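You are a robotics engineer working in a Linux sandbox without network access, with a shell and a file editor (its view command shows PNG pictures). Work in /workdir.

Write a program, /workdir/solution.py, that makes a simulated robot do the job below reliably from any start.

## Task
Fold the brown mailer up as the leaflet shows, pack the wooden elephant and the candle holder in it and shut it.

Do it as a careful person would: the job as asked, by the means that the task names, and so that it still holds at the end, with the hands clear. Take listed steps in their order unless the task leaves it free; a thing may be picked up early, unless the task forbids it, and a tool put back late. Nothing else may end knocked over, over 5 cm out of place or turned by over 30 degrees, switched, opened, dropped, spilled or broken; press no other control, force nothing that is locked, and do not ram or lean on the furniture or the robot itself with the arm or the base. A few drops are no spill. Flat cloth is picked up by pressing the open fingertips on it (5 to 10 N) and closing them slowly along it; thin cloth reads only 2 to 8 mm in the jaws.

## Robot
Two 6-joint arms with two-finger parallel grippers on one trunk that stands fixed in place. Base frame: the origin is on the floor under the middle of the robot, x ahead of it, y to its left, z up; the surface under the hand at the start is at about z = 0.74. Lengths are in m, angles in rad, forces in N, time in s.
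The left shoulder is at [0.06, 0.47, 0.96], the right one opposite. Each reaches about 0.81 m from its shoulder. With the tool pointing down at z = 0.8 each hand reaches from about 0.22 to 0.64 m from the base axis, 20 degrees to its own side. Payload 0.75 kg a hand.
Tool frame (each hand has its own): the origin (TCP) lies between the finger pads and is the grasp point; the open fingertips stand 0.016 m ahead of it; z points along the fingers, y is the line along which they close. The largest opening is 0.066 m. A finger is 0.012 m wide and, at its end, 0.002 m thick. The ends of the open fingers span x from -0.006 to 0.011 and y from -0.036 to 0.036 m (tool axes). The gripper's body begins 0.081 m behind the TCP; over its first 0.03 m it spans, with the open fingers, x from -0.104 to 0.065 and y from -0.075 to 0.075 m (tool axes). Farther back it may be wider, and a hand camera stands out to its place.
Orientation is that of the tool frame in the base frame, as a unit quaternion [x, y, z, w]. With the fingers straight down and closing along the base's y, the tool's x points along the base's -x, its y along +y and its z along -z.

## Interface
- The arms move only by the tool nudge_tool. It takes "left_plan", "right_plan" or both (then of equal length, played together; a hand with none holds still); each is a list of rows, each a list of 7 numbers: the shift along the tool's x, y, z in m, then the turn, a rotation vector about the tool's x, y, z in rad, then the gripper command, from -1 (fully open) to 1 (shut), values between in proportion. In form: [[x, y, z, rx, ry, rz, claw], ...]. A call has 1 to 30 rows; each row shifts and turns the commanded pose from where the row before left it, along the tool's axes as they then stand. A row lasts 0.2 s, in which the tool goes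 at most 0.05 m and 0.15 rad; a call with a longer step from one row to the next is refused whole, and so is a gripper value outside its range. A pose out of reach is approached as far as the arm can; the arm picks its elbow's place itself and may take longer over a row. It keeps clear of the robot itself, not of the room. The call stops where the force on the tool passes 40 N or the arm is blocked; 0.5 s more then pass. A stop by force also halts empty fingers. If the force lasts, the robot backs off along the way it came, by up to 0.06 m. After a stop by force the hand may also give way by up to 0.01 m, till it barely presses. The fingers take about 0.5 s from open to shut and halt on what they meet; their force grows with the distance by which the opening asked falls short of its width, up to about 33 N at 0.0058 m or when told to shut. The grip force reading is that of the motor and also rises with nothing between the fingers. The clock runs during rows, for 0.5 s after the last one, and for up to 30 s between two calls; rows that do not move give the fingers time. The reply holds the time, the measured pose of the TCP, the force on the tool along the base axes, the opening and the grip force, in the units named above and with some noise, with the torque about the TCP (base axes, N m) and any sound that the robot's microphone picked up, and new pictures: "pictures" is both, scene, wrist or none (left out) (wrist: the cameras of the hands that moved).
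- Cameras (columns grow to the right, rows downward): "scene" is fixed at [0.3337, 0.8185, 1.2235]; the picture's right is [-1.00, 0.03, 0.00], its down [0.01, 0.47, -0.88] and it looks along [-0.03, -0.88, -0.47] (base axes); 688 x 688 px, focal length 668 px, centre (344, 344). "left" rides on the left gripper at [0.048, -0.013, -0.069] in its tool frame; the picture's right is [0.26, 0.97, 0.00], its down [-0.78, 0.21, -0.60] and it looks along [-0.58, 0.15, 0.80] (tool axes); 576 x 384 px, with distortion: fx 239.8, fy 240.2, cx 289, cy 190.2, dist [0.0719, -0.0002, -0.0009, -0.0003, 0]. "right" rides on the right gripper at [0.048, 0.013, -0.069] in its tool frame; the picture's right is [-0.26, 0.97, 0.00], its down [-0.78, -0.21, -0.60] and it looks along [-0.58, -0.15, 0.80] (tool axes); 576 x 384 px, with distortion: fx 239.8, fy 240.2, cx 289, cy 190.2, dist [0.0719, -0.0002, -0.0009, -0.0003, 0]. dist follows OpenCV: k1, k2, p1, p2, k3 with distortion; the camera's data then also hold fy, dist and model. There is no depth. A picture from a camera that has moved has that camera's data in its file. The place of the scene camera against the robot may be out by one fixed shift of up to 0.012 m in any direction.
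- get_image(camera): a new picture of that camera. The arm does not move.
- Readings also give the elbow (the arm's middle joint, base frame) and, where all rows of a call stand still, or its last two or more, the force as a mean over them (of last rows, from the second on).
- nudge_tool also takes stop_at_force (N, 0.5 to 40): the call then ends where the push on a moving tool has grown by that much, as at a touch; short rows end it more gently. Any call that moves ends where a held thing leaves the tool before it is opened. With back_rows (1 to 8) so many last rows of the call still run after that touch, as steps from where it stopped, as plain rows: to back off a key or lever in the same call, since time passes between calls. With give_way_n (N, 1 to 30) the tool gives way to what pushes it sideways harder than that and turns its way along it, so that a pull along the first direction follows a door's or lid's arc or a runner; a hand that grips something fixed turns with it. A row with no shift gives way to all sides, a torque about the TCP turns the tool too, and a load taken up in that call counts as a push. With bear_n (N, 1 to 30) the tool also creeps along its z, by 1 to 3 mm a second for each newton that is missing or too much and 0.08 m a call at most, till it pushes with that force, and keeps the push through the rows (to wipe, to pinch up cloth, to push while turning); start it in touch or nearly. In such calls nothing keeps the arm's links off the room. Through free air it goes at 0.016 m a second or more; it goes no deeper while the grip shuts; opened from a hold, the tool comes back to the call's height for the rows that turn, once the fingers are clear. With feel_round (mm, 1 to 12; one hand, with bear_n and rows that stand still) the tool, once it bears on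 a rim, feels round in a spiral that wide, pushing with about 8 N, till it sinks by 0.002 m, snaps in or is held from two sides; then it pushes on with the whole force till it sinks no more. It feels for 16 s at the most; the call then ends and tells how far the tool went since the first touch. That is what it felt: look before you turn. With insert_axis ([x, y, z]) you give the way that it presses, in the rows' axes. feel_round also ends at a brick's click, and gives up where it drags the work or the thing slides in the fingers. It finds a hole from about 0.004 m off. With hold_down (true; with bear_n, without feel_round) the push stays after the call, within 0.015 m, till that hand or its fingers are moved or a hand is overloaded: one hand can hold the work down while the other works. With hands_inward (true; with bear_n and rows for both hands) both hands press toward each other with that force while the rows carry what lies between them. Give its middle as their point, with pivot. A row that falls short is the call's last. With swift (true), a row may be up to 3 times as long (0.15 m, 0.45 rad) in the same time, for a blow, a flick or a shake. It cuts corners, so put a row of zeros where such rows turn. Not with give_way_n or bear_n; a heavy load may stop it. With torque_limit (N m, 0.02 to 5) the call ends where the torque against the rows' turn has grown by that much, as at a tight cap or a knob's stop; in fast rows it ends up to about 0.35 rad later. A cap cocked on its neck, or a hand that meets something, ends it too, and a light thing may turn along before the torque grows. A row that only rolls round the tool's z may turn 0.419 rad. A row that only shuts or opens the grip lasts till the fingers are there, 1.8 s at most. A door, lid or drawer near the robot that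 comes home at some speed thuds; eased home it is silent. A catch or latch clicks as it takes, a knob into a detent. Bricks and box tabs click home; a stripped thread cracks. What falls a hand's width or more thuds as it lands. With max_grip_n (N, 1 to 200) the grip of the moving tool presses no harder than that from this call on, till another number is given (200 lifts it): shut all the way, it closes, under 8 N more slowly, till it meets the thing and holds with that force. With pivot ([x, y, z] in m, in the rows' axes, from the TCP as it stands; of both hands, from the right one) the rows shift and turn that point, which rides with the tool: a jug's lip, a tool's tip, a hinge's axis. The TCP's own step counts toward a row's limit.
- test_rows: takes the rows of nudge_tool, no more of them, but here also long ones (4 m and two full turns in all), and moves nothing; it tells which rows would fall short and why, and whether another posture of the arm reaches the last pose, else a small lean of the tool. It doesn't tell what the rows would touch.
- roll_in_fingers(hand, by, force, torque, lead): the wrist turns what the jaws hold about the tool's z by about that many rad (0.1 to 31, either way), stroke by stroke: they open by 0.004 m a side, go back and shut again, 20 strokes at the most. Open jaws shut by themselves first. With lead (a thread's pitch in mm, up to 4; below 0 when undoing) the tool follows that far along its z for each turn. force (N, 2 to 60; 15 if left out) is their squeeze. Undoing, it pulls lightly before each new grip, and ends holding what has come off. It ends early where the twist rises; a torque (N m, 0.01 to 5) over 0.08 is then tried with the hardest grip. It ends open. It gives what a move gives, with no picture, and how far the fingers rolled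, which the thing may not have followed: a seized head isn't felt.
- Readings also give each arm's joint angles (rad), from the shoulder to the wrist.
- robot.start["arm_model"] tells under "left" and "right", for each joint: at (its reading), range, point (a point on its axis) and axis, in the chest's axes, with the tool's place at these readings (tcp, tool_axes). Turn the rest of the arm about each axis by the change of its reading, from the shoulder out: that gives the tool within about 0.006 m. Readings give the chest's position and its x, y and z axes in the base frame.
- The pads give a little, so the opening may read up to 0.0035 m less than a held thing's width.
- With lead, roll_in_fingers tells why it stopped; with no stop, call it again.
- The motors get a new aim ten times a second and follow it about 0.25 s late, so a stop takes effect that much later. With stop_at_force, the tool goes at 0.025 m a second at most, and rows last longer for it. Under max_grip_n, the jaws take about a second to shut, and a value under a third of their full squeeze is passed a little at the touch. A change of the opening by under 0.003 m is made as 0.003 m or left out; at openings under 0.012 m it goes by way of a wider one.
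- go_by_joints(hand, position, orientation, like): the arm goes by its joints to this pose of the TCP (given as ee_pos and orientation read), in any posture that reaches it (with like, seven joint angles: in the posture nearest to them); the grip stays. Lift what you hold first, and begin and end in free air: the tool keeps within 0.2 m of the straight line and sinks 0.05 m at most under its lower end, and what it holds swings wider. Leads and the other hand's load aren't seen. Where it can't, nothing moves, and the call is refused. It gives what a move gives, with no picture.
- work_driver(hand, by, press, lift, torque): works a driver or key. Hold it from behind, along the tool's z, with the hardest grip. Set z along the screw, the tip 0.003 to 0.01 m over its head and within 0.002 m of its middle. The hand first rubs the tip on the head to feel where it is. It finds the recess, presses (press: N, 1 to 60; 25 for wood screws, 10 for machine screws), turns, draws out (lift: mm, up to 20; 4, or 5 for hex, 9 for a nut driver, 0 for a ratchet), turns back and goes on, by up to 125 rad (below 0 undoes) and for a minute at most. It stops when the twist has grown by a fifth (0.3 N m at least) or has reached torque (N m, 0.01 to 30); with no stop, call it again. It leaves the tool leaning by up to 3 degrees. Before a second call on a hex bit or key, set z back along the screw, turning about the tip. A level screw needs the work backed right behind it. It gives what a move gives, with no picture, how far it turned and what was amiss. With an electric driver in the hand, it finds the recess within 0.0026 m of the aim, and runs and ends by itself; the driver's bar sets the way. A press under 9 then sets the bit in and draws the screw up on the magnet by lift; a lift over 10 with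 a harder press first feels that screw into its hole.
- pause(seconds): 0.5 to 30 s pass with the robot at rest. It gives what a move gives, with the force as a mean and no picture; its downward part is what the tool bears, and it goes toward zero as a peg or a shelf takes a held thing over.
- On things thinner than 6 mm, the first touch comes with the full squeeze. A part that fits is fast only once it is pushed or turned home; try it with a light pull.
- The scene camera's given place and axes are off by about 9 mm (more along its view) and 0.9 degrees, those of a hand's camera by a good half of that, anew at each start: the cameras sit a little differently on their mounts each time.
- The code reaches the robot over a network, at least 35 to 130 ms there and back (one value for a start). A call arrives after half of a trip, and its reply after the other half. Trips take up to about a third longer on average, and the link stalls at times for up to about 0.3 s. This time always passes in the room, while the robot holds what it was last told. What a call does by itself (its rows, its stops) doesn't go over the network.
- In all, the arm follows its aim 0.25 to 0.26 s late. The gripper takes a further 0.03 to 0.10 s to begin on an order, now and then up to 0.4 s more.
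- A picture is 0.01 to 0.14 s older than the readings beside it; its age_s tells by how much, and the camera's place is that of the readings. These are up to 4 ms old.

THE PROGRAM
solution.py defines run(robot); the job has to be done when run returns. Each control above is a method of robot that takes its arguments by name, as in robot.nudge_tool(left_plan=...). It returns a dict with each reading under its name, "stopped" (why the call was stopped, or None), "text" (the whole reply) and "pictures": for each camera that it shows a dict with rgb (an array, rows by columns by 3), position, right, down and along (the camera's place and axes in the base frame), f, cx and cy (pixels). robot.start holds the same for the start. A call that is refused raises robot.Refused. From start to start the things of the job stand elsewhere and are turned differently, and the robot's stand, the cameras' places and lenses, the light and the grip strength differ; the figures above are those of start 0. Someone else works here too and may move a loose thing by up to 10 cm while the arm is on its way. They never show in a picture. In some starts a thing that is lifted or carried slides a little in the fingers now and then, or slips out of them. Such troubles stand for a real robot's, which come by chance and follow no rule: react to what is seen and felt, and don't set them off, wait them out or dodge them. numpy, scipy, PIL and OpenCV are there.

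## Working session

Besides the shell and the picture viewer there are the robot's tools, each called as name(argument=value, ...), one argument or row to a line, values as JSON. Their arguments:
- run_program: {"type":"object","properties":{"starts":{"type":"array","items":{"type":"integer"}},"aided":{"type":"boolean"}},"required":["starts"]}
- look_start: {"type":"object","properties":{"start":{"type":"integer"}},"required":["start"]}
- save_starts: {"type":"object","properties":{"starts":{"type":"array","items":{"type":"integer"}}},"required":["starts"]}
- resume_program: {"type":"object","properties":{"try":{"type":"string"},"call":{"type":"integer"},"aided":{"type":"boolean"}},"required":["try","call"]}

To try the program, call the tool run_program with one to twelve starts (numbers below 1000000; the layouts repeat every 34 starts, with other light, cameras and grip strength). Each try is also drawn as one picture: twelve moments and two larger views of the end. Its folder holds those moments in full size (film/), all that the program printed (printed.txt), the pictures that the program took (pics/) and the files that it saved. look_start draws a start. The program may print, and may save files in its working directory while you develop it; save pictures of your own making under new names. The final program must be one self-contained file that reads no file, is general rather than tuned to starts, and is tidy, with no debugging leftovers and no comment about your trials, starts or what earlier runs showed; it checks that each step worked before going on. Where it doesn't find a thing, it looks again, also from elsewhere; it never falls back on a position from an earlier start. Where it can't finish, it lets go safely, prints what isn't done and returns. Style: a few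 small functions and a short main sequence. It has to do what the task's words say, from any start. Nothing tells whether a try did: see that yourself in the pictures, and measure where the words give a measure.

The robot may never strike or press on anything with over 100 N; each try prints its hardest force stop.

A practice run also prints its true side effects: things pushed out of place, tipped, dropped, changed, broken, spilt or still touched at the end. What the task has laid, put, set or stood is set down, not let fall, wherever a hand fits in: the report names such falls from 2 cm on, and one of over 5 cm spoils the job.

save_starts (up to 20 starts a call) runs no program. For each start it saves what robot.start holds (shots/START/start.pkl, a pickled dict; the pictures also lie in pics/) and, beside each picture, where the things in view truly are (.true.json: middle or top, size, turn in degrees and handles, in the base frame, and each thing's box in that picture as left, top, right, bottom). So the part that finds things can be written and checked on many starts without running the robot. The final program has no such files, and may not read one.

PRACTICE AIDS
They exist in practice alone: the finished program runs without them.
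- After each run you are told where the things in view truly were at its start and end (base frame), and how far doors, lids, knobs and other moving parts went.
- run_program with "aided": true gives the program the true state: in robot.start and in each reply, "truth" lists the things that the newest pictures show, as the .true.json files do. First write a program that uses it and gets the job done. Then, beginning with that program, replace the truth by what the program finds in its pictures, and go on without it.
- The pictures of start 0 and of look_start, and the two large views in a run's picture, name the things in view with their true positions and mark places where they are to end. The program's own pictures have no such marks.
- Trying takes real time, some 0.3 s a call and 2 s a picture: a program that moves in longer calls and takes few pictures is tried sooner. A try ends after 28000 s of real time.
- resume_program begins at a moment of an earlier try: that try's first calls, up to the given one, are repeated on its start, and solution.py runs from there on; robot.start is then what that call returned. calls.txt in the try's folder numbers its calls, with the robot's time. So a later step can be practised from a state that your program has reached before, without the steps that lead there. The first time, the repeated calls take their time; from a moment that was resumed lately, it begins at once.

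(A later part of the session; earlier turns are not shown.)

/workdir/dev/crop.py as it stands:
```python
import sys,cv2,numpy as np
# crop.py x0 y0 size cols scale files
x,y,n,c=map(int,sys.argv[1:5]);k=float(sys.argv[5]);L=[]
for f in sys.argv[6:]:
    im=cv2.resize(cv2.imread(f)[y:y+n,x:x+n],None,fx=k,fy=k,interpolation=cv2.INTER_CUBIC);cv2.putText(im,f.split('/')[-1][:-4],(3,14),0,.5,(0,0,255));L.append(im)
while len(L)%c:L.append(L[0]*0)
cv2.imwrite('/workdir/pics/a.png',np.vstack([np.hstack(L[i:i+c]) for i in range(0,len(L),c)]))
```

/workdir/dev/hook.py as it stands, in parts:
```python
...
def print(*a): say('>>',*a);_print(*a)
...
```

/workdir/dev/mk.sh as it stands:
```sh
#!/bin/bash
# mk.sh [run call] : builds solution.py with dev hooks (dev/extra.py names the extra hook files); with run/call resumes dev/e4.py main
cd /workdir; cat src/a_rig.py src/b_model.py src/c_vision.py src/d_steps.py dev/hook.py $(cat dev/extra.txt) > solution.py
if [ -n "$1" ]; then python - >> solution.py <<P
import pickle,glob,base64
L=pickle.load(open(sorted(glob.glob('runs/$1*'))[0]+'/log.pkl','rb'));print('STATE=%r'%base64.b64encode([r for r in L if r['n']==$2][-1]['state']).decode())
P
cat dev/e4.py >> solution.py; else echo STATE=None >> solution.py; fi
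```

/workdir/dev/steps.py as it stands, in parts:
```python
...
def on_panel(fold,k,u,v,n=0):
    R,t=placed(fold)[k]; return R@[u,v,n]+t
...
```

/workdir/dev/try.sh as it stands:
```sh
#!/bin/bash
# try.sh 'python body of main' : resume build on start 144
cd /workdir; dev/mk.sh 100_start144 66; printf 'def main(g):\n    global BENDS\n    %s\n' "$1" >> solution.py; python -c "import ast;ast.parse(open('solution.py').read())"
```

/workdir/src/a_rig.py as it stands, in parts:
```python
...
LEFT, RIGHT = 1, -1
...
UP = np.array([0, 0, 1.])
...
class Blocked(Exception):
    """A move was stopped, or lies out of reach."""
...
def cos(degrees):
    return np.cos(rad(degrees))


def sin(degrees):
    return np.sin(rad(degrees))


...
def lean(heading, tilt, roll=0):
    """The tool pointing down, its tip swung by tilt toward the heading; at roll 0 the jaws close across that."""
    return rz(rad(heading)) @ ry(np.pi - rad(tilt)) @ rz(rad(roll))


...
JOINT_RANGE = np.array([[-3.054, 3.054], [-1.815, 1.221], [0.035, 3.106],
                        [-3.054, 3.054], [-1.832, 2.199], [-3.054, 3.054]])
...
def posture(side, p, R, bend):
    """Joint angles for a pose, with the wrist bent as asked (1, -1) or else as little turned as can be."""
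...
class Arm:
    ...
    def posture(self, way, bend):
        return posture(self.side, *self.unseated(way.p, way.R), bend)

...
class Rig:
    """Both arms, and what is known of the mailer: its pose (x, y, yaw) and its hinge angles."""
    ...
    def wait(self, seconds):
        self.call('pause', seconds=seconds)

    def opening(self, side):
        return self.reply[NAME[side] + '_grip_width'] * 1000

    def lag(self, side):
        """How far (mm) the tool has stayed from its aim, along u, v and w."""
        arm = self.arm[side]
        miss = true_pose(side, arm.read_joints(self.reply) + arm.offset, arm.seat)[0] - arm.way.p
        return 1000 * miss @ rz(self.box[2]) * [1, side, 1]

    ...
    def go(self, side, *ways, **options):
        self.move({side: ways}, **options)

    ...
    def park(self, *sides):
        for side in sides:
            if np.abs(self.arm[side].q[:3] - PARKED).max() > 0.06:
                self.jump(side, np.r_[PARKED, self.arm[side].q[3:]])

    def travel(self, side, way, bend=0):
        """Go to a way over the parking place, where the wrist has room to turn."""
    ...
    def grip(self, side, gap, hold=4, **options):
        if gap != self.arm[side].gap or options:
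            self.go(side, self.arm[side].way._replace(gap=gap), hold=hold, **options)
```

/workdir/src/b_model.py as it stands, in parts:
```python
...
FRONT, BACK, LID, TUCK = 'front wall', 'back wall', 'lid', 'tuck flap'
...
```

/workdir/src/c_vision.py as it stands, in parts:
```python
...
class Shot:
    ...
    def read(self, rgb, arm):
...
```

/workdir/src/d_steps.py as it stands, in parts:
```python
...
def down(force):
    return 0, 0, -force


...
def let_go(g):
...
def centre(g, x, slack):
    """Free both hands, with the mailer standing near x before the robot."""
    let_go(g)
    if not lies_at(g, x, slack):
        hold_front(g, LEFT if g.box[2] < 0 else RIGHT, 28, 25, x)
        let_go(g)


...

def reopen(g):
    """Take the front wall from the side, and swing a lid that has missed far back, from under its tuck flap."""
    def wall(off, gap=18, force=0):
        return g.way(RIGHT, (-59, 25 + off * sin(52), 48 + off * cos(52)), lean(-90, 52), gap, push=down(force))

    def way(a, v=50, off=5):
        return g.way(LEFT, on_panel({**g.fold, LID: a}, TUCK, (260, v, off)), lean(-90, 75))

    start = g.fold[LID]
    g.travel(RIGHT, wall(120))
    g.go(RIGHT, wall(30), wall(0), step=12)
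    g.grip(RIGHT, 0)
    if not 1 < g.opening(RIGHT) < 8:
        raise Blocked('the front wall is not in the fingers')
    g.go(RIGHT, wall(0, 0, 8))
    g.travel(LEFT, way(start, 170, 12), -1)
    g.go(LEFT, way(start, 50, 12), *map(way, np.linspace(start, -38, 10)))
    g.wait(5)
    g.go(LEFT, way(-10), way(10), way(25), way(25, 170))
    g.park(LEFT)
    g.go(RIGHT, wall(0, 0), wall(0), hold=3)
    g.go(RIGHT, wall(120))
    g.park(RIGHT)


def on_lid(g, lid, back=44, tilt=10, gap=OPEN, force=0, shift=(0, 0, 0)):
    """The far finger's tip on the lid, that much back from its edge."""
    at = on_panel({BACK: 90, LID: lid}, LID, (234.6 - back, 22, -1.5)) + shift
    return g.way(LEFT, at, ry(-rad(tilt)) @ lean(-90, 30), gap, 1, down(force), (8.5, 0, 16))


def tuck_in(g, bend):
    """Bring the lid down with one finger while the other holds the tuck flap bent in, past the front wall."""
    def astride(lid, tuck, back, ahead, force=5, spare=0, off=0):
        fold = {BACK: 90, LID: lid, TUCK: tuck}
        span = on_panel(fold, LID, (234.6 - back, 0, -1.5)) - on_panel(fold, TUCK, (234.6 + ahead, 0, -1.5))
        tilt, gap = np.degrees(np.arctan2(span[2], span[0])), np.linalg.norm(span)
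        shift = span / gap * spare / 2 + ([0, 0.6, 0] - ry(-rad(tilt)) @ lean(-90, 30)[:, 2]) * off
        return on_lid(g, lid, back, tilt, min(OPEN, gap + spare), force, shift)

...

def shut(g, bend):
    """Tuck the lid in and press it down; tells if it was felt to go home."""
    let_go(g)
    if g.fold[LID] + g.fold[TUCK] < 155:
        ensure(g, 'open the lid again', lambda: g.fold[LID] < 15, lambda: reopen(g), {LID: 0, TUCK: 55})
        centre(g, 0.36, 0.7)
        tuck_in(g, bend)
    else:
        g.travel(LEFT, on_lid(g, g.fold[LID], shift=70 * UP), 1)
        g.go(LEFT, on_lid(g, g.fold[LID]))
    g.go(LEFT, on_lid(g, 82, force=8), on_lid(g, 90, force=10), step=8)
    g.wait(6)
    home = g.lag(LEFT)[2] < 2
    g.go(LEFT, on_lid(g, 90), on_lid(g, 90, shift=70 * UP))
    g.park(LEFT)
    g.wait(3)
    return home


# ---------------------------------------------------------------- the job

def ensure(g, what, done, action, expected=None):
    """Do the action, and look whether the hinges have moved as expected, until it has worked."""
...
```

resume_program(
  try="099_start144",
  call=765,
  aided=true,
)

```text
start 144: the program ran to its end; ended at 1558 s after 151 calls; force stops 1, the hardest at 40 N; side effects: none; picture: runs/117_start144/film.png
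truly, at the start (base frame, m): brown mailer middle [0.256, 0.086, 0.741], turned -67.0 degrees; wooden elephant middle [0.306, 0.4, 0.748], turned 175.0 degrees; brown mailer inside top [0.26, 0.087, 0.743], turned -67.0 degrees; candle holder middle [0.328, -0.244, 0.75], turned -83.0 degrees; brown mailer right wall top middle [0.318, -0.059, 0.741], turned to 0.0 degrees (shut 90.0, open 0.0); brown mailer right outer wall middle [0.305, -0.028, 0.741], turned to -0.0 degrees (shut 90.0, open 0.0); brown mailer right inner wall middle [0.331, -0.09, 0.741], turned to 0.0 degrees (shut 90.0, open 0.0); brown mailer left lid wing middle [0.379, 0.252, 0.741], turned to 0.0 degrees (shut 90.0, open 0.0); brown mailer right back ear middle [0.383, 0.013, 0.741], turned to 0.0 degrees (shut 90.0, open 0.0); brown mailer left back ear middle [0.292, 0.227, 0.741], turned to 0.0 degrees (shut 90.0, open 0.0); brown mailer right front ear middle [0.22, -0.056, 0.741], turned to -0.0 degrees (shut 90.0, open 0.0); brown mailer right lid wing middle [0.461, 0.059, 0.741], turned to 0.0 degrees (shut 90.0, open 0.0); brown mailer back wall middle [0.339, 0.121, 0.741], turned to -0.0 degrees (shut 90.0, open 0.0); brown mailer left inner wall middle [0.181, 0.262, 0.741], turned to 0.0 degrees (shut 90.0, open 0.0); brown mailer left wall top middle [0.194, 0.231, 0.741], turned to 0.0 degrees (shut 90.0, open 0.0); brown mailer lid middle [0.419, 0.155, 0.741], turned to -0.0 degrees (shut 90.0, open 0.0)
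truly, at the end (base frame, m): brown mailer middle [0.377, -0.02, 0.741], turned -91.0 degrees; brown mailer right lid wing middle [0.373, -0.1, 0.817], turned to 94.4 degrees (shut 90.0, open 0.0); brown mailer tuck flap middle [0.315, -0.019, 0.86], turned to 51.7 degrees (shut 90.0, open 0.0); brown mailer right wall top middle [0.376, -0.11, 0.803], turned to 87.9 degrees (shut 90.0, open 0.0); brown mailer left lid wing middle [0.375, 0.061, 0.817], turned to 93.7 degrees (shut 90.0, open 0.0); brown mailer lid middle [0.388, -0.02, 0.835], turned to 54.0 degrees (shut 90.0, open 0.0); brown mailer left wall top middle [0.378, 0.071, 0.803], turned to 87.0 degrees (shut 90.0, open 0.0); brown mailer right inner wall middle [0.376, -0.106, 0.773], turned to 91.4 degrees (shut 90.0, open 0.0); brown mailer right front ear middle [0.344, -0.109, 0.77], turned to 89.5 degrees (shut 90.0, open 0.0); brown mailer left outer wall middle [0.378, 0.074, 0.772], turned to 89.6 degrees (shut 90.0, open 0.0); brown mailer front wall middle [0.319, -0.019, 0.772], turned to 91.0 degrees (shut 90.0, open 0.0)
truly, parts that move: brown mailer right wall top turns from 90 (shut) to 0 (open) degrees: 0 at the start, 0 to 88.3 on the way, 87.9 at the end; brown mailer right outer wall turns from 90 (shut) to 0 (open) degrees: -0 at the start, -0 to 89.6 on the way, 89.6 at the end; brown mailer right inner wall turns from 90 (shut) to 0 (open) degrees: 0 at the start, 0 to 91.4 on the way, 91.4 at the end; brown mailer left lid wing turns from 90 (shut) to 0 (open) degrees: 0 at the start, 0 to 94.5 on the way, 93.7 at the end; brown mailer right back ear turns from 90 (shut) to 0 (open) degrees: 0 at the start, 0 to 89.5 on the way, 89.5 at the end; brown mailer left back ear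 turns from 90 (shut) to 0 (open) degrees: 0 at the start, 0 to 89.5 on the way, 89.5 at the end; brown mailer right front ear turns from 90 (shut) to 0 (open) degrees: -0 at the start, -0 to 89.5 on the way, 89.5 at the end; brown mailer right lid wing turns from 90 (shut) to 0 (open) degrees: 0 at the start, 0 to 102.4 on the way, 94.4 at the end
open the lid again: stopped in row 5 (right hand): the force on the tool passed its limit at 40 N (the readings are from after the stop); the commanded pose is now the measured one
```

```bash
cd /workdir; d=$(ls -d runs/* | tail -1); grep -v 'left the tool' $d/out.txt | cut -c1-200; python dev/crop.py 170 130 320 5 1 $(ls $d/pics/*_scene.png | head -15)
```

```text
#17 look q85 366 -10 0   lid=55 tk=53
F=90 B=90 lid=55 tk=53 lfe=90 lbe=90 lw=90 lo=90 lt=88 li=92 rfe=90 rbe=90 rw=90 ro=90 rt=88 ri=92
   reopen [2 0 5] w65 lid=63 tk=54 [374  10   2] a=-50/-273 b=-126/-198 tip=[-89.  98.]
   grip [2 0 5] w65 lid=57 tk=60 [367  10   1] a=-69/-261 b=-128/-187 tip=[-84. 105.]
   reopen [2 0 5] w65 lid=57 tk=60 [367  10   1] a=-69/-261 b=-128/-187 tip=[-84. 105.]
#30 reopen:1359 |l e[-170   31  -72] F[ 4 -3 -4] w0 stopped in row 5 (right hand): the force on the tool passed its limit at 40 N (the readings are from after the || lid=52 rw=97 tk=52
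   reopen [0 0 0] w0 lid=52 tk=52 [368   8   2] a=7/43 b=30/32 tip=[-83. 124.]
>> open the lid again: stopped in row 5 (right hand): the force on the tool passed its limit at 40 N (the readings are from after the stop); the commanded pose is now the measured one
#51 look q91 368 4 4   lid=51
   reopen [-2  1 -1] w65 lid=56 tk=52 [374  16   6] a=-67/-147 b=-10/-157 tip=[-87. 115.]
   grip [-2  1 -1] w65 lid=56 tk=52 [367  16   6] a=-63/-149 b=-14/-155 tip=[-86. 115.]
   reopen [-2  1 -1] w65 lid=56 tk=52 [367  16   5] a=-64/-149 b=-14/-156 tip=[-87. 115.]
   reopen [ 0 -1 -2] w0 lid=-37 tk=39 [372  12   3] a=-1/23 b=15/17 tip=[133. 207.]
   reopen [ 0  0 -1] w0 lid=-5 tk=52 [372  12   3] a=25/90 b=55/76 tip=[ 33. 216.]
   reopen [-1  0  0] w0 lid=-5 tk=52 [372  12   3] a=-338/203 b=369/-139 tip=[ 32. 216.]
   reopen [-2  0  1] w0 lid=-5 tk=52 [371  10   3] a=-339/202 b=369/-141 tip=[ 32. 216.]
#86 look q91 372 11 3   lid=-5 tk=50
#100 look q89 362 1 1 E[2 0 1]  F=90
#113 look q91 361 1 0   F=90
   tuck_in [ 1  1 -3] w50 lid=7 tk=83 [368 -16  -2] a=28/-8 b=30/-1 tip=[ -8. 179.]
   tuck_in [-2  2 -3] w38 lid=54 tk=102 [375 -17  -2] a=33/-2 b=25/-0 tip=[-60.  77.]
   tuck_in [-2  2 -5] w32 lid=64 tk=77 [390 -18  -3] a=20/-2 b=19/-1 tip=[-82.  67.]
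   tuck_in [ 0  2 -8] w32 lid=79 tk=65 [391 -18  -4] a=15/-1 b=21/-1 tip=[-88.  38.]
   tuck_in [ 0  3 -8] w43 lid=81 tk=65 [389 -18  -3] a=17/-2 b=22/-15 tip=[-88.  33.]
   tuck_in [ 1  2 -7] w65 lid=83 tk=64 [384 -18  -2] a=23/-2 b=32/-29 tip=[-87.  28.]
   shut [ 3 -1  2] w65 lid=87 tk=42 [384 -20  -2] a=23/-1 b=39/-18 tip=[-100.   31.]
   shut [ 1  1 -5] w65 lid=54 tk=52 [380 -18  -1] a=4/-4 b=59/-7 tip=[-90. 113.]
home True
#151 look q88 379 -18 -1   lid=56
real time 302 sim [1558.3]
```

View /workdir/pics/a.png

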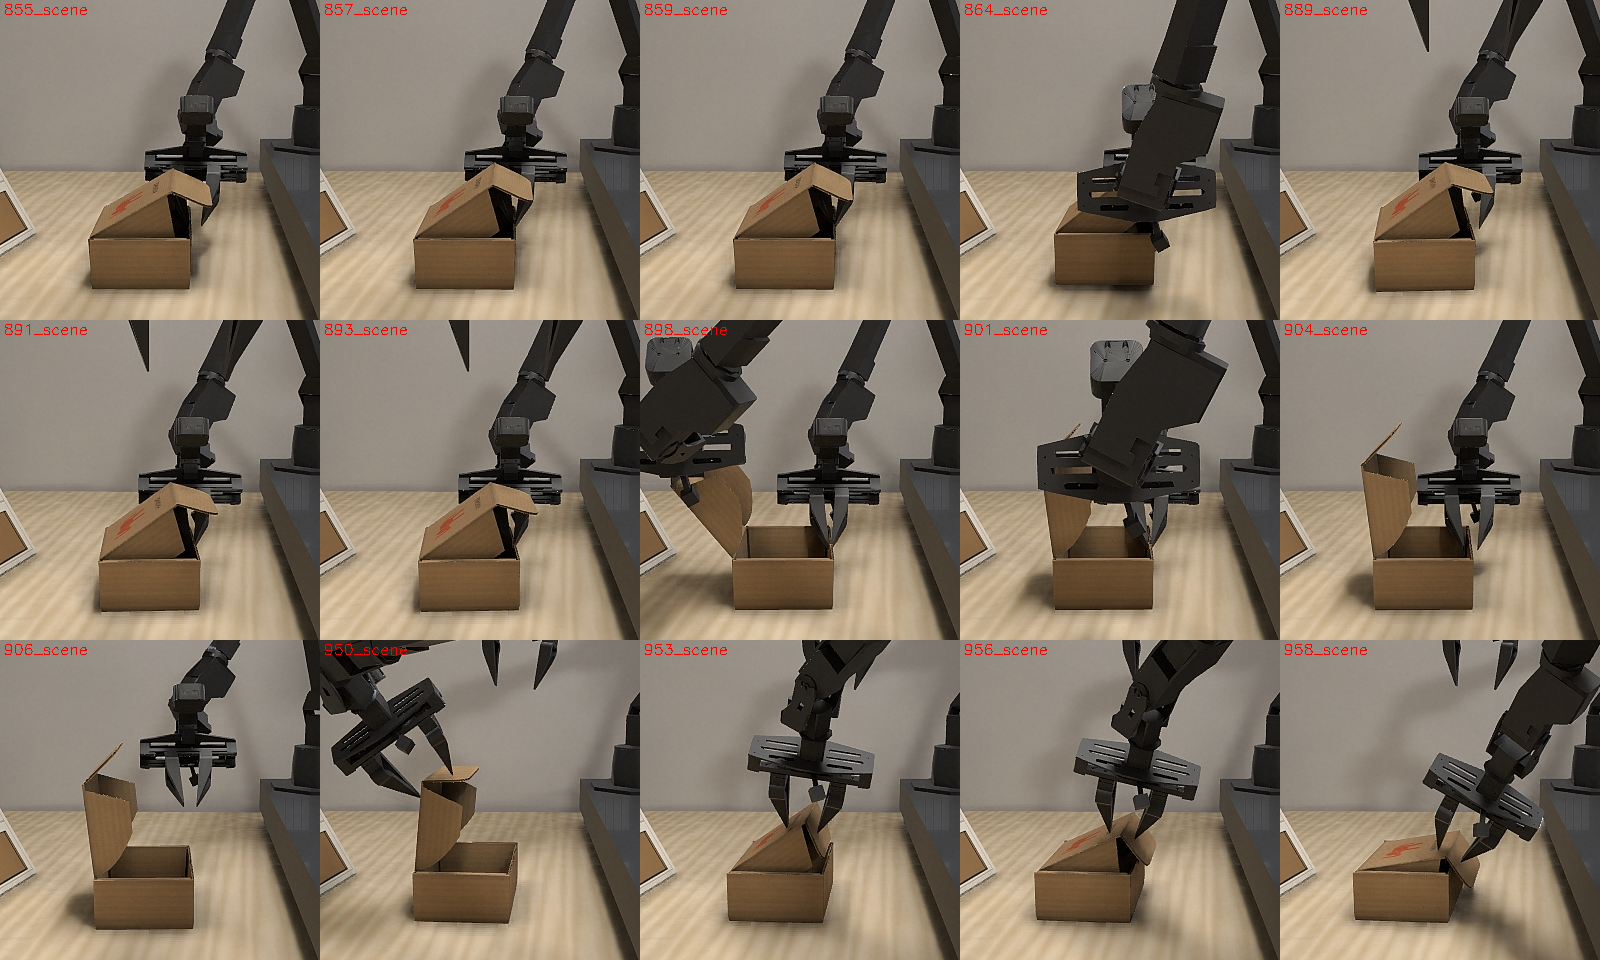

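```bash
cd /workdir; python - <<'E'
s=open('src/d_steps.py').read()
old=s[s.index("def reopen(g):"):s.index("def on_lid(")]
new='''def reopen(g):
    """Swing a lid that has missed far back, from under its tuck flap, with the front wall held from the side."""
    def wall(off, gap=18, force=0):
        return g.way(RIGHT, (-60, 35 + off * sin(52), 48 + off * cos(52)), lean(-90, 52), gap, push=down(force))

    def way(a, v=50, off=5):
        return g.way(LEFT, on_panel({**g.fold, LID: a}, TUCK, (260, v, off)), lean(-90, 75))

    start = g.fold[LID]
    g.travel(LEFT, way(start, 170, 12), -1)
    g.go(LEFT, way(start, 50, 12), way(start), way(start - 15), step=15)
    g.travel(RIGHT, wall(120))
    g.go(RIGHT, wall(30), wall(0), step=12)
    g.grip(RIGHT, 0)
    if not 1 < g.opening(RIGHT) < 8:
        raise Blocked('the front wall is not in the fingers')
    g.go(RIGHT, wall(0, 0, 8))
    g.go(LEFT, *map(way, np.linspace(start - 20, -35, 8)))
    g.wait(5)
    g.go(LEFT, way(-10), way(10), way(25), way(25, 170))
    g.go(RIGHT, wall(0, 0), wall(0), hold=3)
    g.go(RIGHT, wall(120))
    g.park(LEFT, RIGHT)


@contextmanager
def backed(g):
    """Keep the mailer from sliding away, with the right hand's shut fingers behind its back wall."""
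    def way(off):
        return g.way(RIGHT, np.add((65, 15, 40), off), lean(-130, 55))

    g.travel(RIGHT, way(50))
    g.go(RIGHT, way(8), way(0))
    yield
    g.go(RIGHT, way(50))
    g.park(RIGHT)


'''
s=s.replace(old,new)
old=s[s.index("def shut(g, bend):"):s.index("# ---------------------------------------------------------------- the job")]
new='''def shut(g, bend):
    """Tuck the lid in, unless it is in already, and press it down; tells if it was felt to go home."""
    let_go(g)
    outside = g.fold[LID] + g.fold[TUCK] < 155
    if outside:
        ensure(g, 'open the lid again', lambda: g.fold[LID] < 15, lambda: reopen(g), {LID: 0, TUCK: 55})
        centre(g, 0.36, 0.7)
    with backed(g):
        if outside:
            tuck_in(g, bend)
        else:
            g.travel(LEFT, on_lid(g, g.fold[LID], shift=70 * UP), 1)
            g.go(LEFT, on_lid(g, g.fold[LID]))
        g.go(LEFT, on_lid(g, 82, force=8), on_lid(g, 90, force=10), step=8)
        g.wait(6)
        home = g.lag(LEFT)[2] < 2
        g.go(LEFT, on_lid(g, 90), on_lid(g, 90, shift=70 * UP))
        g.park(LEFT)
    return home


'''
s=s.replace(old,new)
open('src/d_steps.py','w').write(s)
E
cat dev/dry2.py | head -60; dev/try.sh 'resumed(g);look(g,{LID:90,TUCK:88});say(foldline(g.fold));watch(("shut","reopen","tuck_in"),True);say("home",shut(g,125));look(g,{LID:90,TUCK:88})'
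```

```text
# kinematic dry run over layouts: reach, joint limits, platform, hands
import sys,os,pickle,json,glob,numpy as np
from scipy.spatial import cKDTree
os.chdir('/workdir');exec(''.join(open(f'src/{f}.py').read() for f in('a_rig','b_model','c_vision','d_steps')))
_c=open('dev/check.py').read();fk=lambda h,q,full=False:chain(h,q);SIDE={1:1,-1:-1};unit=lambda v:v/np.linalg.norm(v);exec(_c[:_c.index('def paneldist')])
class Fake:
    Refused=KeyboardInterrupt
    def __init__(s,n): s.start=pickle.load(open(f'shots/{n}/start.pkl','rb'))
def call(g,tool,**kw):
    g.n+=1;r=dict(stopped=None,text='',pictures={})
    for s,a in g.arm.items():
        p,R=tool_pose(s,a.q);r.update({a.name+'_ee_pos':p,a.name+'_orientation':Rotation.from_matrix(R).as_quat(),a.name+'_joint angles':np.insert(a.q,2,0),a.name+'_grip_width':max(a.gap,g.held)/1000})
    g.reply=r;return ''
Rig.call=call
worst={}
def check(g,s,q,gap,other):
    f=sys._getframe(1);names=[]
    while f: names.append((f.f_code.co_name,f.f_lineno));f=f.f_back
    tag=[n for n in names if n[0] not in('aims','move','go','braced','jump','park','travel','grip','<lambda>')][0]
    W=handpts(s,q,1-gap/33)
    def note(k,d,lim):
        if d<lim and d<worst.get((tag,NAME[s][0]+k),(99,))[0]: worst[tag,NAME[s][0]+k]=(round(d),g.layout)
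    [note(f'.limit{j+1}'+'-+'[int(q[j]>JOINT_RANGE[j].mean())],np.degrees(min(q[j]-JOINT_RANGE[j,0],JOINT_RANGE[j,1]-q[j])),12) for j in range(6)];note('.elbow',np.degrees(q[2]-ELBOW_BEND),20)
    for k,P in W.items(): note('.'+k+'/plat',np.hypot(np.maximum(P[:,0]-175,0),np.maximum(P[:,2]-830,0)).min(),12)
    if other is not None: note('.hands',cKDTree(np.vstack(list(W.values()))).query(np.vstack(list(handpts(-s,other.q,1-other.gap/33).values())),distance_upper_bound=30)[0].min(),20)
_aims=Arm.aims;_jump=Rig.jump
def aims(a,way,count):
    r=_aims(a,way,count);check(G,a.side,a.q,way.gap,G.arm[-a.side] if FULL else None);return r
def jump(g,s,q,splits=3):
    q0=g.arm[s].q;_jump(g,s,q)
    for t in(.5,.75,1): check(g,s,q0+(q-q0)*t,g.arm[s].gap,g.arm[-s] if FULL else None)
Arm.aims=aims;Rig.jump=jump;shoot=lambda g,side=0:None
fit_expected=lambda g,box,fold,w:(g.fold.update(w),1)[1];fit_edges=lambda *a:1;scan_table=lambda *a:G.box;shift_to_fit=lambda *a:G.box
_search,_ensure,_look=search,ensure,look
def ensure(g,what,done,action,w=None):
    def act():
        g.held=46 if 'aside' in what else 2
        if 'draw' in what or 'slide' in what: g.slides+=1
        try: action()
        except Blocked as e:
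            import traceback;print('layout',g.layout,what,e,[f'{f.name}:{f.lineno}' for f in traceback.extract_tb(e.__traceback__)][1:4]);g.park(1,-1)
        if 'aside' in what: g.things[what[8:-6]]=(np.array([.38,.45*np.sign(g.things[what[8:-6]][0][1])]),g.things[what[8:-6]][1])
        if 'pack' in what: g.packed.add(what[9:])
        g.clicks+=2;g.held=2
        if g.left==0: raise StopIteration
        if 'slide' not in what and 'draw' not in what:
            g.left-=1;g.steps+=1
            if g.steps==g.when:
                a,r=g.rng.uniform(0,6.28),g.rng.uniform(.04,.1);g.box=g.box+[r*np.cos(a),r*np.sin(a),g.rng.uniform(-.45,.45)];g.layout=(g.layout,what,*(g.box*[1000,1000,57.3]).round().astype(int).tolist());g.left=1
    _ensure(g,what,done,act,w)
def search(g,t):
    g.held=46;return g.things[t.name]
sight=lambda s,t:G.things[t.name];is_packed=lambda g,t:t.name in g.packed
MODE=sys.argv[1]
for n in map(int,sys.argv[2:]):
    FULL=MODE=='full';L=n%34 if MODE!='shove' else 0;T={t['name']:t for f in glob.glob(f'shots/{L}/pics/*.true.json') for t in json.load(open(f))['things']}
    G=g=Rig(Fake(L));g.n=g.steps=g.slides=0;g.layout=n;g.held=0;g.packed=set();m=T['brown mailer'];g.box=np.array([*m['centre'][:2],rad(m['yaw']+90)]);g.things={t.name:(np.array(T[t.name]['centre'][:2]),T[t.name]['yaw']) for t in THINGS}
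    g.rng=np.random.default_rng(n);g.when=2+n%20 if MODE=='shove' else -1;g.left=99
    try:
        if FULL: survey(g)
```

resume_program(
  try="099_start144",
  call=765,
  aided=true,
)

```text
start 144: the program ran to its end; ended at 1462 s after 83 calls; force stops 0; side effects: none; picture: runs/118_start144/film.png
truly, at the start (base frame, m): brown mailer middle [0.256, 0.086, 0.741], turned -67.0 degrees; wooden elephant middle [0.306, 0.4, 0.748], turned 175.0 degrees; brown mailer inside top [0.26, 0.087, 0.743], turned -67.0 degrees; candle holder middle [0.328, -0.244, 0.75], turned -83.0 degrees; brown mailer right wall top middle [0.318, -0.059, 0.741], turned to 0.0 degrees (shut 90.0, open 0.0); brown mailer right outer wall middle [0.305, -0.028, 0.741], turned to -0.0 degrees (shut 90.0, open 0.0); brown mailer right inner wall middle [0.331, -0.09, 0.741], turned to 0.0 degrees (shut 90.0, open 0.0); brown mailer left lid wing middle [0.379, 0.252, 0.741], turned to 0.0 degrees (shut 90.0, open 0.0); brown mailer right back ear middle [0.383, 0.013, 0.741], turned to 0.0 degrees (shut 90.0, open 0.0); brown mailer left back ear middle [0.292, 0.227, 0.741], turned to 0.0 degrees (shut 90.0, open 0.0); brown mailer right front ear middle [0.22, -0.056, 0.741], turned to -0.0 degrees (shut 90.0, open 0.0); brown mailer right lid wing middle [0.461, 0.059, 0.741], turned to 0.0 degrees (shut 90.0, open 0.0); brown mailer back wall middle [0.339, 0.121, 0.741], turned to -0.0 degrees (shut 90.0, open 0.0); brown mailer left inner wall middle [0.181, 0.262, 0.741], turned to 0.0 degrees (shut 90.0, open 0.0); brown mailer left wall top middle [0.194, 0.231, 0.741], turned to 0.0 degrees (shut 90.0, open 0.0); brown mailer lid middle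 [0.419, 0.155, 0.741], turned to -0.0 degrees (shut 90.0, open 0.0)
truly, at the end (base frame, m): brown mailer middle [0.358, -0.005, 0.741], turned -90.0 degrees; wooden elephant middle [0.357, 0.036, 0.751], turned 4.0 degrees; brown mailer inside top [0.362, -0.005, 0.743], turned -90.0 degrees; candle holder middle [0.362, -0.038, 0.753], turned 77.0 degrees; brown mailer right lid wing middle [0.399, -0.085, 0.862], turned to 94.5 degrees (shut 90.0, open 0.0); brown mailer lid middle [0.421, -0.005, 0.86], turned to -3.1 degrees (shut 90.0, open 0.0); brown mailer right back ear middle [0.391, -0.095, 0.771], turned to 89.5 degrees (shut 90.0, open 0.0); brown mailer back wall middle [0.417, -0.005, 0.772], turned to 89.4 degrees (shut 90.0, open 0.0); brown mailer right wall top middle [0.358, -0.095, 0.803], turned to 88.2 degrees (shut 90.0, open 0.0); brown mailer right inner wall middle [0.358, -0.091, 0.773], turned to 91.1 degrees (shut 90.0, open 0.0); brown mailer right outer wall middle [0.358, -0.098, 0.772], turned to 89.5 degrees (shut 90.0, open 0.0); brown mailer tuck flap middle [0.405, -0.005, 0.935], turned to 51.6 degrees (shut 90.0, open 0.0); brown mailer right front ear middle [0.325, -0.095, 0.771], turned to 89.5 degrees (shut 90.0, open 0.0); brown mailer left lid wing middle [0.399, 0.078, 0.862], turned to 88.2 degrees (shut 90.0, open 0.0); brown mailer front wall middle [0.299, -0.005, 0.772], turned to 89.9 degrees (shut 90.0, open 0.0); brown mailer left wall top middle [0.358, 0.085, 0.803], turned to 87.2 degrees (shut 90.0, open 0.0)
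truly, parts that move: brown mailer right wall top turns from 90 (shut) to 0 (open) degrees: 0 at the start, 0 to 88.3 on the way, 88.2 at the end; brown mailer right outer wall turns from 90 (shut) to 0 (open) degrees: -0 at the start, -0 to 89.6 on the way, 89.5 at the end; brown mailer right inner wall turns from 90 (shut) to 0 (open) degrees: 0 at the start, 0 to 91.1 on the way, 91.1 at the end; brown mailer left lid wing turns from 90 (shut) to 0 (open) degrees: 0 at the start, 0 to 94.5 on the way, 88.2 at the end; brown mailer right back ear turns from 90 (shut) to 0 (open) degrees: 0 at the start, 0 to 89.5 on the way, 89.5 at the end; brown mailer left back ear turns from 90 (shut) to 0 (open) degrees: 0 at the start, 0 to 89.5 on the way, 89.5 at the end; brown mailer right front ear turns from 90 (shut) to 0 (open) degrees: -0 at the start, -0 to 89.5 on the way, 89.5 at the end; brown mailer right lid wing turns from 90 (shut) to 0 (open) degrees: 0 at the start, 0 to 106.2 on the way, 94.5 at the end
```

```bash
cd /workdir; d=$(ls -d runs/* | tail -1); grep -v 'left the tool' $d/out.txt | cut -c1-200; python dev/crop.py 150 130 320 6 0.8 $(ls $d/pics/*_scene.png | head -18)
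```

```text
#17 look q84 366 -11 1   lid=55 tk=53
F=90 B=90 lid=55 tk=53 lfe=90 lbe=90 lw=90 lo=90 lt=88 li=92 rfe=90 rbe=90 rw=90 ro=90 rt=88 ri=92
   reopen [-1  2 -4] w0 lid=36 tk=54 [363 -22   6] a=4/29 b=21/20 tip=[-65. 155.]
   reopen [ 1  1 -1] w0 lid=42 tk=53 [369 -17   6] a=-4/24 b=22/12 tip=[-70. 148.]
   grip [ 2  1 -1] w0 lid=41 tk=53 [362 -18   4] a=-1/21 b=17/12 tip=[-68. 150.]
   reopen [ 2  2 -1] w0 lid=41 tk=52 [363 -18   4] a=-1/21 b=17/12 tip=[-68. 150.]
   reopen [-4  1 -5] w0 lid=-30 tk=49 [366 -23  -1] a=2/16 b=11/12 tip=[107. 213.]
   reopen [0 0 0] w0 lid=-4 tk=52 [366 -23  -1] a=23/87 b=54/72 tip=[ 30. 216.]
   reopen [0 0 0] w0 lid=-4 tk=52 [367 -23   0] a=22/86 b=53/71 tip=[ 29. 215.]
   reopen [0 0 0] w0 lid=-3 tk=52 [367 -25   0] a=22/85 b=53/70 tip=[ 29. 215.]
#54 look q94 367 -25 0   lid=-3 tk=50
#68 look q88 362 -3 0   F=90
#81 look q92 361 -3 0   F=90
Blocked('a joint of the right arm is at its end') ['run:1609', 'main:1676', 'shut:1418', '__enter__:141', 'backed:1374', 'travel:378', 'grip:382', 'go:307', 'move:322', 'aims:250']
real time 135 sim [1461.8]
```

View /workdir/pics/a.png

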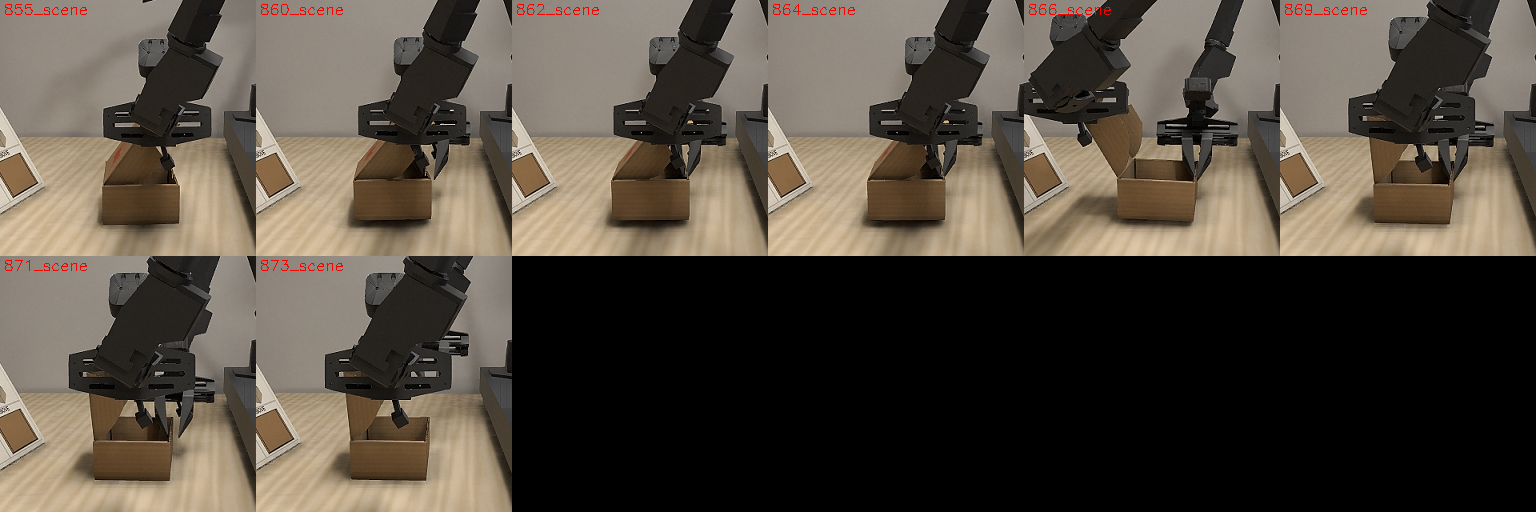

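```bash
cd /workdir; python - <<'E'
exec(open('src/a_rig.py').read()+open('src/b_model.py').read())
class G: pass
g=G()
for h,t,r in (-130,55,0),(-120,55,0),(-115,55,0),(-130,45,0),(-120,45,0),(-120,55,180):
  for bend in 1,-1:
    L=[]
    for box in (.353,-.01,-.056),(.367,.01,.056),(.367,.01,-.056),(.353,-.01,.056):
      g.box=np.array(box)
      for off in 0,(20,50,50):
        w=Rig.way(g,RIGHT,np.add((65,15,40),off),lean(h,t,r))
        try: L.append(np.degrees(posture(RIGHT,w.p,w.R,bend)))
        except Blocked: L.append(np.full(6,np.nan))
    L=np.array(L);print(h,t,r,bend,L.min(0).round(),L.max(0).round())
print(np.degrees(JOINT_RANGE).T.round())
E
```

```text
-130 55 0 1 [  27.   53.   25.   52.   76. -118.] [  35.   77.   65.   57.   94. -105.]
-130 55 0 -1 [  27.   53.   25. -128.  -94.   62.] [  35.   77.   65. -123.  -76.   75.]
-120 55 0 1 [  27.   47.   50.   56.   66. -119.] [  34.   65.   77.   63.   81. -110.]
-120 55 0 -1 [  27.   47.   50. -124.  -81.   61.] [  34.   65.   77. -117.  -66.   70.]
-115 55 0 1 [  27.   44.   58.   58.   61. -120.] [  35.   61.   82.   67.   75. -112.]
-115 55 0 -1 [  27.   44.   58. -122.  -75.   60.] [  35.   61.   82. -113.  -61.   68.]
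-130 45 0 1 [  30.   49.   31.   44.   72. -113.] [  37.   71.   66.   48.   90. -103.]
-130 45 0 -1 [  30.   49.   31. -136.  -90.   67.] [  37.   71.   66. -132.  -72.   77.]
-120 45 0 1 [  30.   44.   51.   46.   61. -110.] [  37.   62.   76.   53.   77. -104.]
-120 45 0 -1 [  30.   44.   51. -134.  -77.   70.] [  37.   62.   76. -127.  -61.   76.]
-120 55 180 1 [27. 47. 50. 56. 66. 61.] [34. 65. 77. 63. 81. 69.]
-120 55 180 -1 [  27.   47.   50. -124.  -81. -119.] [  34.   65.   77. -117.  -66. -111.]
[[-175. -104.    2. -175. -105. -175.]
 [ 175.   70.  178.  175.  126.  175.]]
```

```bash
cd /workdir; python - <<'E'
s=open('src/d_steps.py').read()
old=s[s.index("    def way(off):\n        return g.way(RIGHT, np.add"):s.index("def on_lid(")]
new='''    clear, near, touching = (g.way(RIGHT, at, lean(-118, 52)) for at in ((78, 70, 100), (73, 35, 50), (64.5, 27, 40)))
    g.travel(RIGHT, clear, 1)
    g.go(RIGHT, near, touching)
    yield
    g.go(RIGHT, near, clear)
    g.park(RIGHT)


'''
s=s.replace(old,new).replace("TUCK, (260, v, off)), lean(-90, 75))","TUCK, (264, v, off)), lean(-90, 75))")
open('src/d_steps.py','w').write(s)
E
python dev/dry2.py full 5 | grep -i 'backed\|tuck_in\|shut\|layout'; dev/try.sh 'resumed(g);g.box=np.array([.361,-.003,0]);g.fold[LID]=-3;g.fold[TUCK]=50;watch(("shut","reopen","tuck_in"),True);say("home",shut(g,125));look(g,{LID:90,TUCK:88})'; tail -3 runs/118_start144/calls.txt; grep -n '#81 look' runs/118_start144/all.txt | head -2;  sed -n '838,848p' runs/118_start144/calls.txt; tail -8 runs/118_start144/all.txt | cut -c1-100
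```

```text
846 1457.4 s go_by_joints
847 1459.4 s go_by_joints
848 1461.8 s go_by_joints
75:#81 look:730  || 
76:#81 look q92 361 -3 0   F=90
838 1449.0 s nudge_tool
839 1450.0 s pause
840 1450.1 s get_image
841 1451.7 s go_by_joints
842 1453.2 s go_by_joints
843 1454.7 s go_by_joints
844 1455.8 s pause
845 1455.8 s get_image
846 1457.4 s go_by_joints
847 1459.4 s go_by_joints
848 1461.8 s go_by_joints
#78 look:730  || 
#79 look:730  || 
#81 look:730  || 
#81 look q92 361 -3 0   F=90
#82 backed:1374  || 
#83 backed:1374  || 
Blocked('a joint of the right arm is at its end') ['run:1609', 'main:1676', 'shut:1418', '__enter__:
real time 135 sim [1461.8]Traceback (most recent call last):
  File "/workdir/dev/dry2.py", line 66, in <module>
    g.fold.update({LID:54,TUCK:57});shut(g);g.fold.update({LID:75,TUCK:95});shut(g);sight=lambda *a:None
                                    ~~~~^^^
TypeError: shut() missing 1 required positional argument: 'bend'
```

```bash
cd /workdir; sed -i 's/g.fold.update({LID:54,TUCK:57});shut(g);g.fold.update({LID:75,TUCK:95});shut(g);/g.fold.update({LID:54,TUCK:57});g.left=99;shut(g,140);g.fold.update({LID:75,TUCK:95});shut(g,140);/' dev/dry2.py; python dev/dry2.py full 5 | grep -i 'backed\|tuck_in\|shut\|layout\|reopen'
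```

```text
(no output)
```

resume_program(
  try="118_start144",
  call=846,
  aided=true,
)

```text
start 144: the program ran to its end; ended at 1516 s after 44 calls; force stops 0; side effects: none; picture: runs/119_start144/film.png
truly, at the start (base frame, m): brown mailer middle [0.256, 0.086, 0.741], turned -67.0 degrees; wooden elephant middle [0.306, 0.4, 0.748], turned 175.0 degrees; brown mailer inside top [0.26, 0.087, 0.743], turned -67.0 degrees; candle holder middle [0.328, -0.244, 0.75], turned -83.0 degrees; brown mailer right wall top middle [0.318, -0.059, 0.741], turned to 0.0 degrees (shut 90.0, open 0.0); brown mailer right outer wall middle [0.305, -0.028, 0.741], turned to -0.0 degrees (shut 90.0, open 0.0); brown mailer right inner wall middle [0.331, -0.09, 0.741], turned to 0.0 degrees (shut 90.0, open 0.0); brown mailer left lid wing middle [0.379, 0.252, 0.741], turned to 0.0 degrees (shut 90.0, open 0.0); brown mailer right back ear middle [0.383, 0.013, 0.741], turned to 0.0 degrees (shut 90.0, open 0.0); brown mailer left back ear middle [0.292, 0.227, 0.741], turned to 0.0 degrees (shut 90.0, open 0.0); brown mailer right front ear middle [0.22, -0.056, 0.741], turned to -0.0 degrees (shut 90.0, open 0.0); brown mailer right lid wing middle [0.461, 0.059, 0.741], turned to 0.0 degrees (shut 90.0, open 0.0); brown mailer back wall middle [0.339, 0.121, 0.741], turned to -0.0 degrees (shut 90.0, open 0.0); brown mailer left inner wall middle [0.181, 0.262, 0.741], turned to 0.0 degrees (shut 90.0, open 0.0); brown mailer left wall top middle [0.194, 0.231, 0.741], turned to 0.0 degrees (shut 90.0, open 0.0); brown mailer lid middle [0.419, 0.155, 0.741], turned to -0.0 degrees (shut 90.0, open 0.0)
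truly, at the end (base frame, m): brown mailer middle [0.355, 0.024, 0.741], turned -94.0 degrees; brown mailer left wall top middle [0.361, 0.114, 0.803], turned to 87.2 degrees (shut 90.0, open 0.0); brown mailer right wall top middle [0.349, -0.066, 0.803], turned to 88.1 degrees (shut 90.0, open 0.0); brown mailer left lid wing middle [0.362, 0.106, 0.778], turned to 89.0 degrees (shut 90.0, open 0.0); brown mailer left outer wall middle [0.362, 0.117, 0.772], turned to 89.6 degrees (shut 90.0, open 0.0); brown mailer left inner wall middle [0.361, 0.11, 0.773], turned to 92.1 degrees (shut 90.0, open 0.0); brown mailer lid middle [0.356, 0.024, 0.8], turned to 91.4 degrees (shut 90.0, open 0.0); brown mailer right inner wall middle [0.35, -0.063, 0.773], turned to 91.2 degrees (shut 90.0, open 0.0); brown mailer back wall middle [0.414, 0.02, 0.772], turned to 90.9 degrees (shut 90.0, open 0.0); brown mailer front wall middle [0.296, 0.028, 0.772], turned to 89.4 degrees (shut 90.0, open 0.0); brown mailer tuck flap middle [0.299, 0.027, 0.771], turned to 88.2 degrees (shut 90.0, open 0.0)
truly, parts that move: brown mailer right wall top turns from 90 (shut) to 0 (open) degrees: 0 at the start, 0 to 88.3 on the way, 88.1 at the end; brown mailer right outer wall turns from 90 (shut) to 0 (open) degrees: -0 at the start, -0 to 89.6 on the way, 89.5 at the end; brown mailer right inner wall turns from 90 (shut) to 0 (open) degrees: 0 at the start, 0 to 91.2 on the way, 91.2 at the end; brown mailer left lid wing turns from 90 (shut) to 0 (open) degrees: 0 at the start, 0 to 94.5 on the way, 89 at the end; brown mailer right back ear turns from 90 (shut) to 0 (open) degrees: 0 at the start, 0 to 0 on the way, 0 at the end; brown mailer left back ear turns from 90 (shut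) to 0 (open) degrees: 0 at the start, 0 to 0 on the way, 0 at the end; brown mailer right front ear turns from 90 (shut) to 0 (open) degrees: -0 at the start, -0 to 89.5 on the way, 89.5 at the end; brown mailer right lid wing turns from 90 (shut) to 0 (open) degrees: 0 at the start, 0 to 106.2 on the way, 94.4 at the end
```

```bash
cd /workdir; d=$(ls -d runs/* | tail -1); grep -v 'left the tool' $d/out.txt | cut -c1-200; python dev/crop.py 150 130 320 4 1.1 $(ls $d/pics/*_scene.png | head -8)
```

```text
   tuck_in [-1  1 -2] w51 lid=4 tk=81 [354  20   4] a=27/-18 b=23/-0 tip=[ -4. 183.]
   tuck_in [-4  1 -3] w38 lid=49 tk=120 [364  24  -2] a=39/2 b=34/-3 tip=[-39.  84.]
   tuck_in [-3  1 -1] w38 lid=52 tk=120 [364  24  -2] a=39/2 b=34/-4 tip=[-40.  79.]
   tuck_in [-2  2 -4] w38 lid=72 tk=117 [365  25  -2] a=39/2 b=31/-3 tip=[-42.  44.]
   tuck_in [-1  3 -4] w42 lid=75 tk=102 [366  25  -3] a=39/2 b=22/-3 tip=[-56.  39.]
   tuck_in [-2  4 -6] w66 lid=79 tk=99 [360  25  -4] a=45/1 b=22/-20 tip=[-57.  29.]
   shut [-1  4 -3] w66 lid=91 tk=88 [358  25  -4] a=45/1 b=12/-20 tip=[-57.   5.]
   shut [ 0  2 -1] w66 lid=91 tk=88 [358  25  -4] a=47/-71 b=-60/-20 tip=[-57.   5.]
home True
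#44 look q90 358 26 -4   lid=87/91 tk=81/88
real time 201 sim [1515.6]
```

View /workdir/pics/a.png

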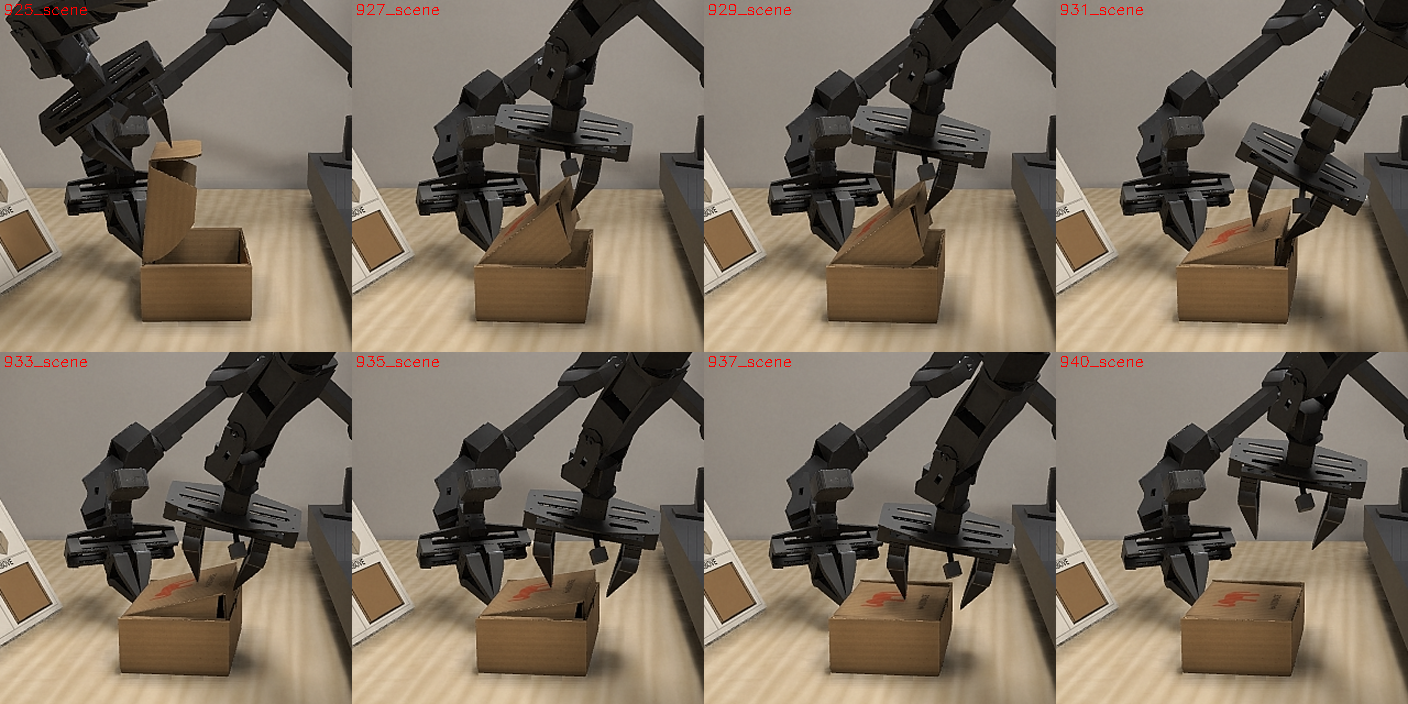

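```bash
cd /workdir; python dev/dry2.py full 5 | cut -c1-150 | tail -30; dev/try.sh 'resumed(g);g.box=np.array([.361,-.003,0]);g.fold[LID]=-3;g.fold[TUCK]=50;W=lambda *at:g.way(RIGHT,at,lean(-118,52));state(g);g.travel(RIGHT,W(78,70,100),1);state(g)
    for at in (76,58,83),(75,47,67),(73,35,50),(64.5,27,40): g.go(RIGHT,W(*at));state(g,str(at))
    shoot_from(g,LEFT,(470,130,330,-100,0))'
```

```text
calls 559
crease_back 1033 l.limit2+ (10, 5)
crease_back 1035 l.limit5- (11, 5)
crease_back 1036 l.limit5- (11, 5)
prise 981 l.hands (18, 5)
prise 982 r.hands (18, 5)
raise_front 1057 l.limit6+ (3, 5)
raise_front 1059 l.limit6+ (10, 5)
raise_front 1061 l.hands (14, 5)
square_back 1099 l.limit5- (11, 5)
raise_side 1139 l.hands (19, 5)
roll_side 1161 l.hands (13, 5)
roll_side 1163 l.hands (11, 5)
roll_side 1165 l.hands (19, 5)
roll_side 1166 l.hands (19, 5)
roll_side 1167 l.hands (19, 5)
roll_side 1168 l.hands (19, 5)
raise_side 1139 r.hands (19, 5)
roll_side 1161 r.hands (13, 5)
roll_side 1163 r.hands (11, 5)
roll_side 1165 r.hands (19, 5)
roll_side 1166 r.hands (19, 5)
roll_side 1167 r.hands (19, 5)
roll_side 1168 r.hands (19, 5)
```

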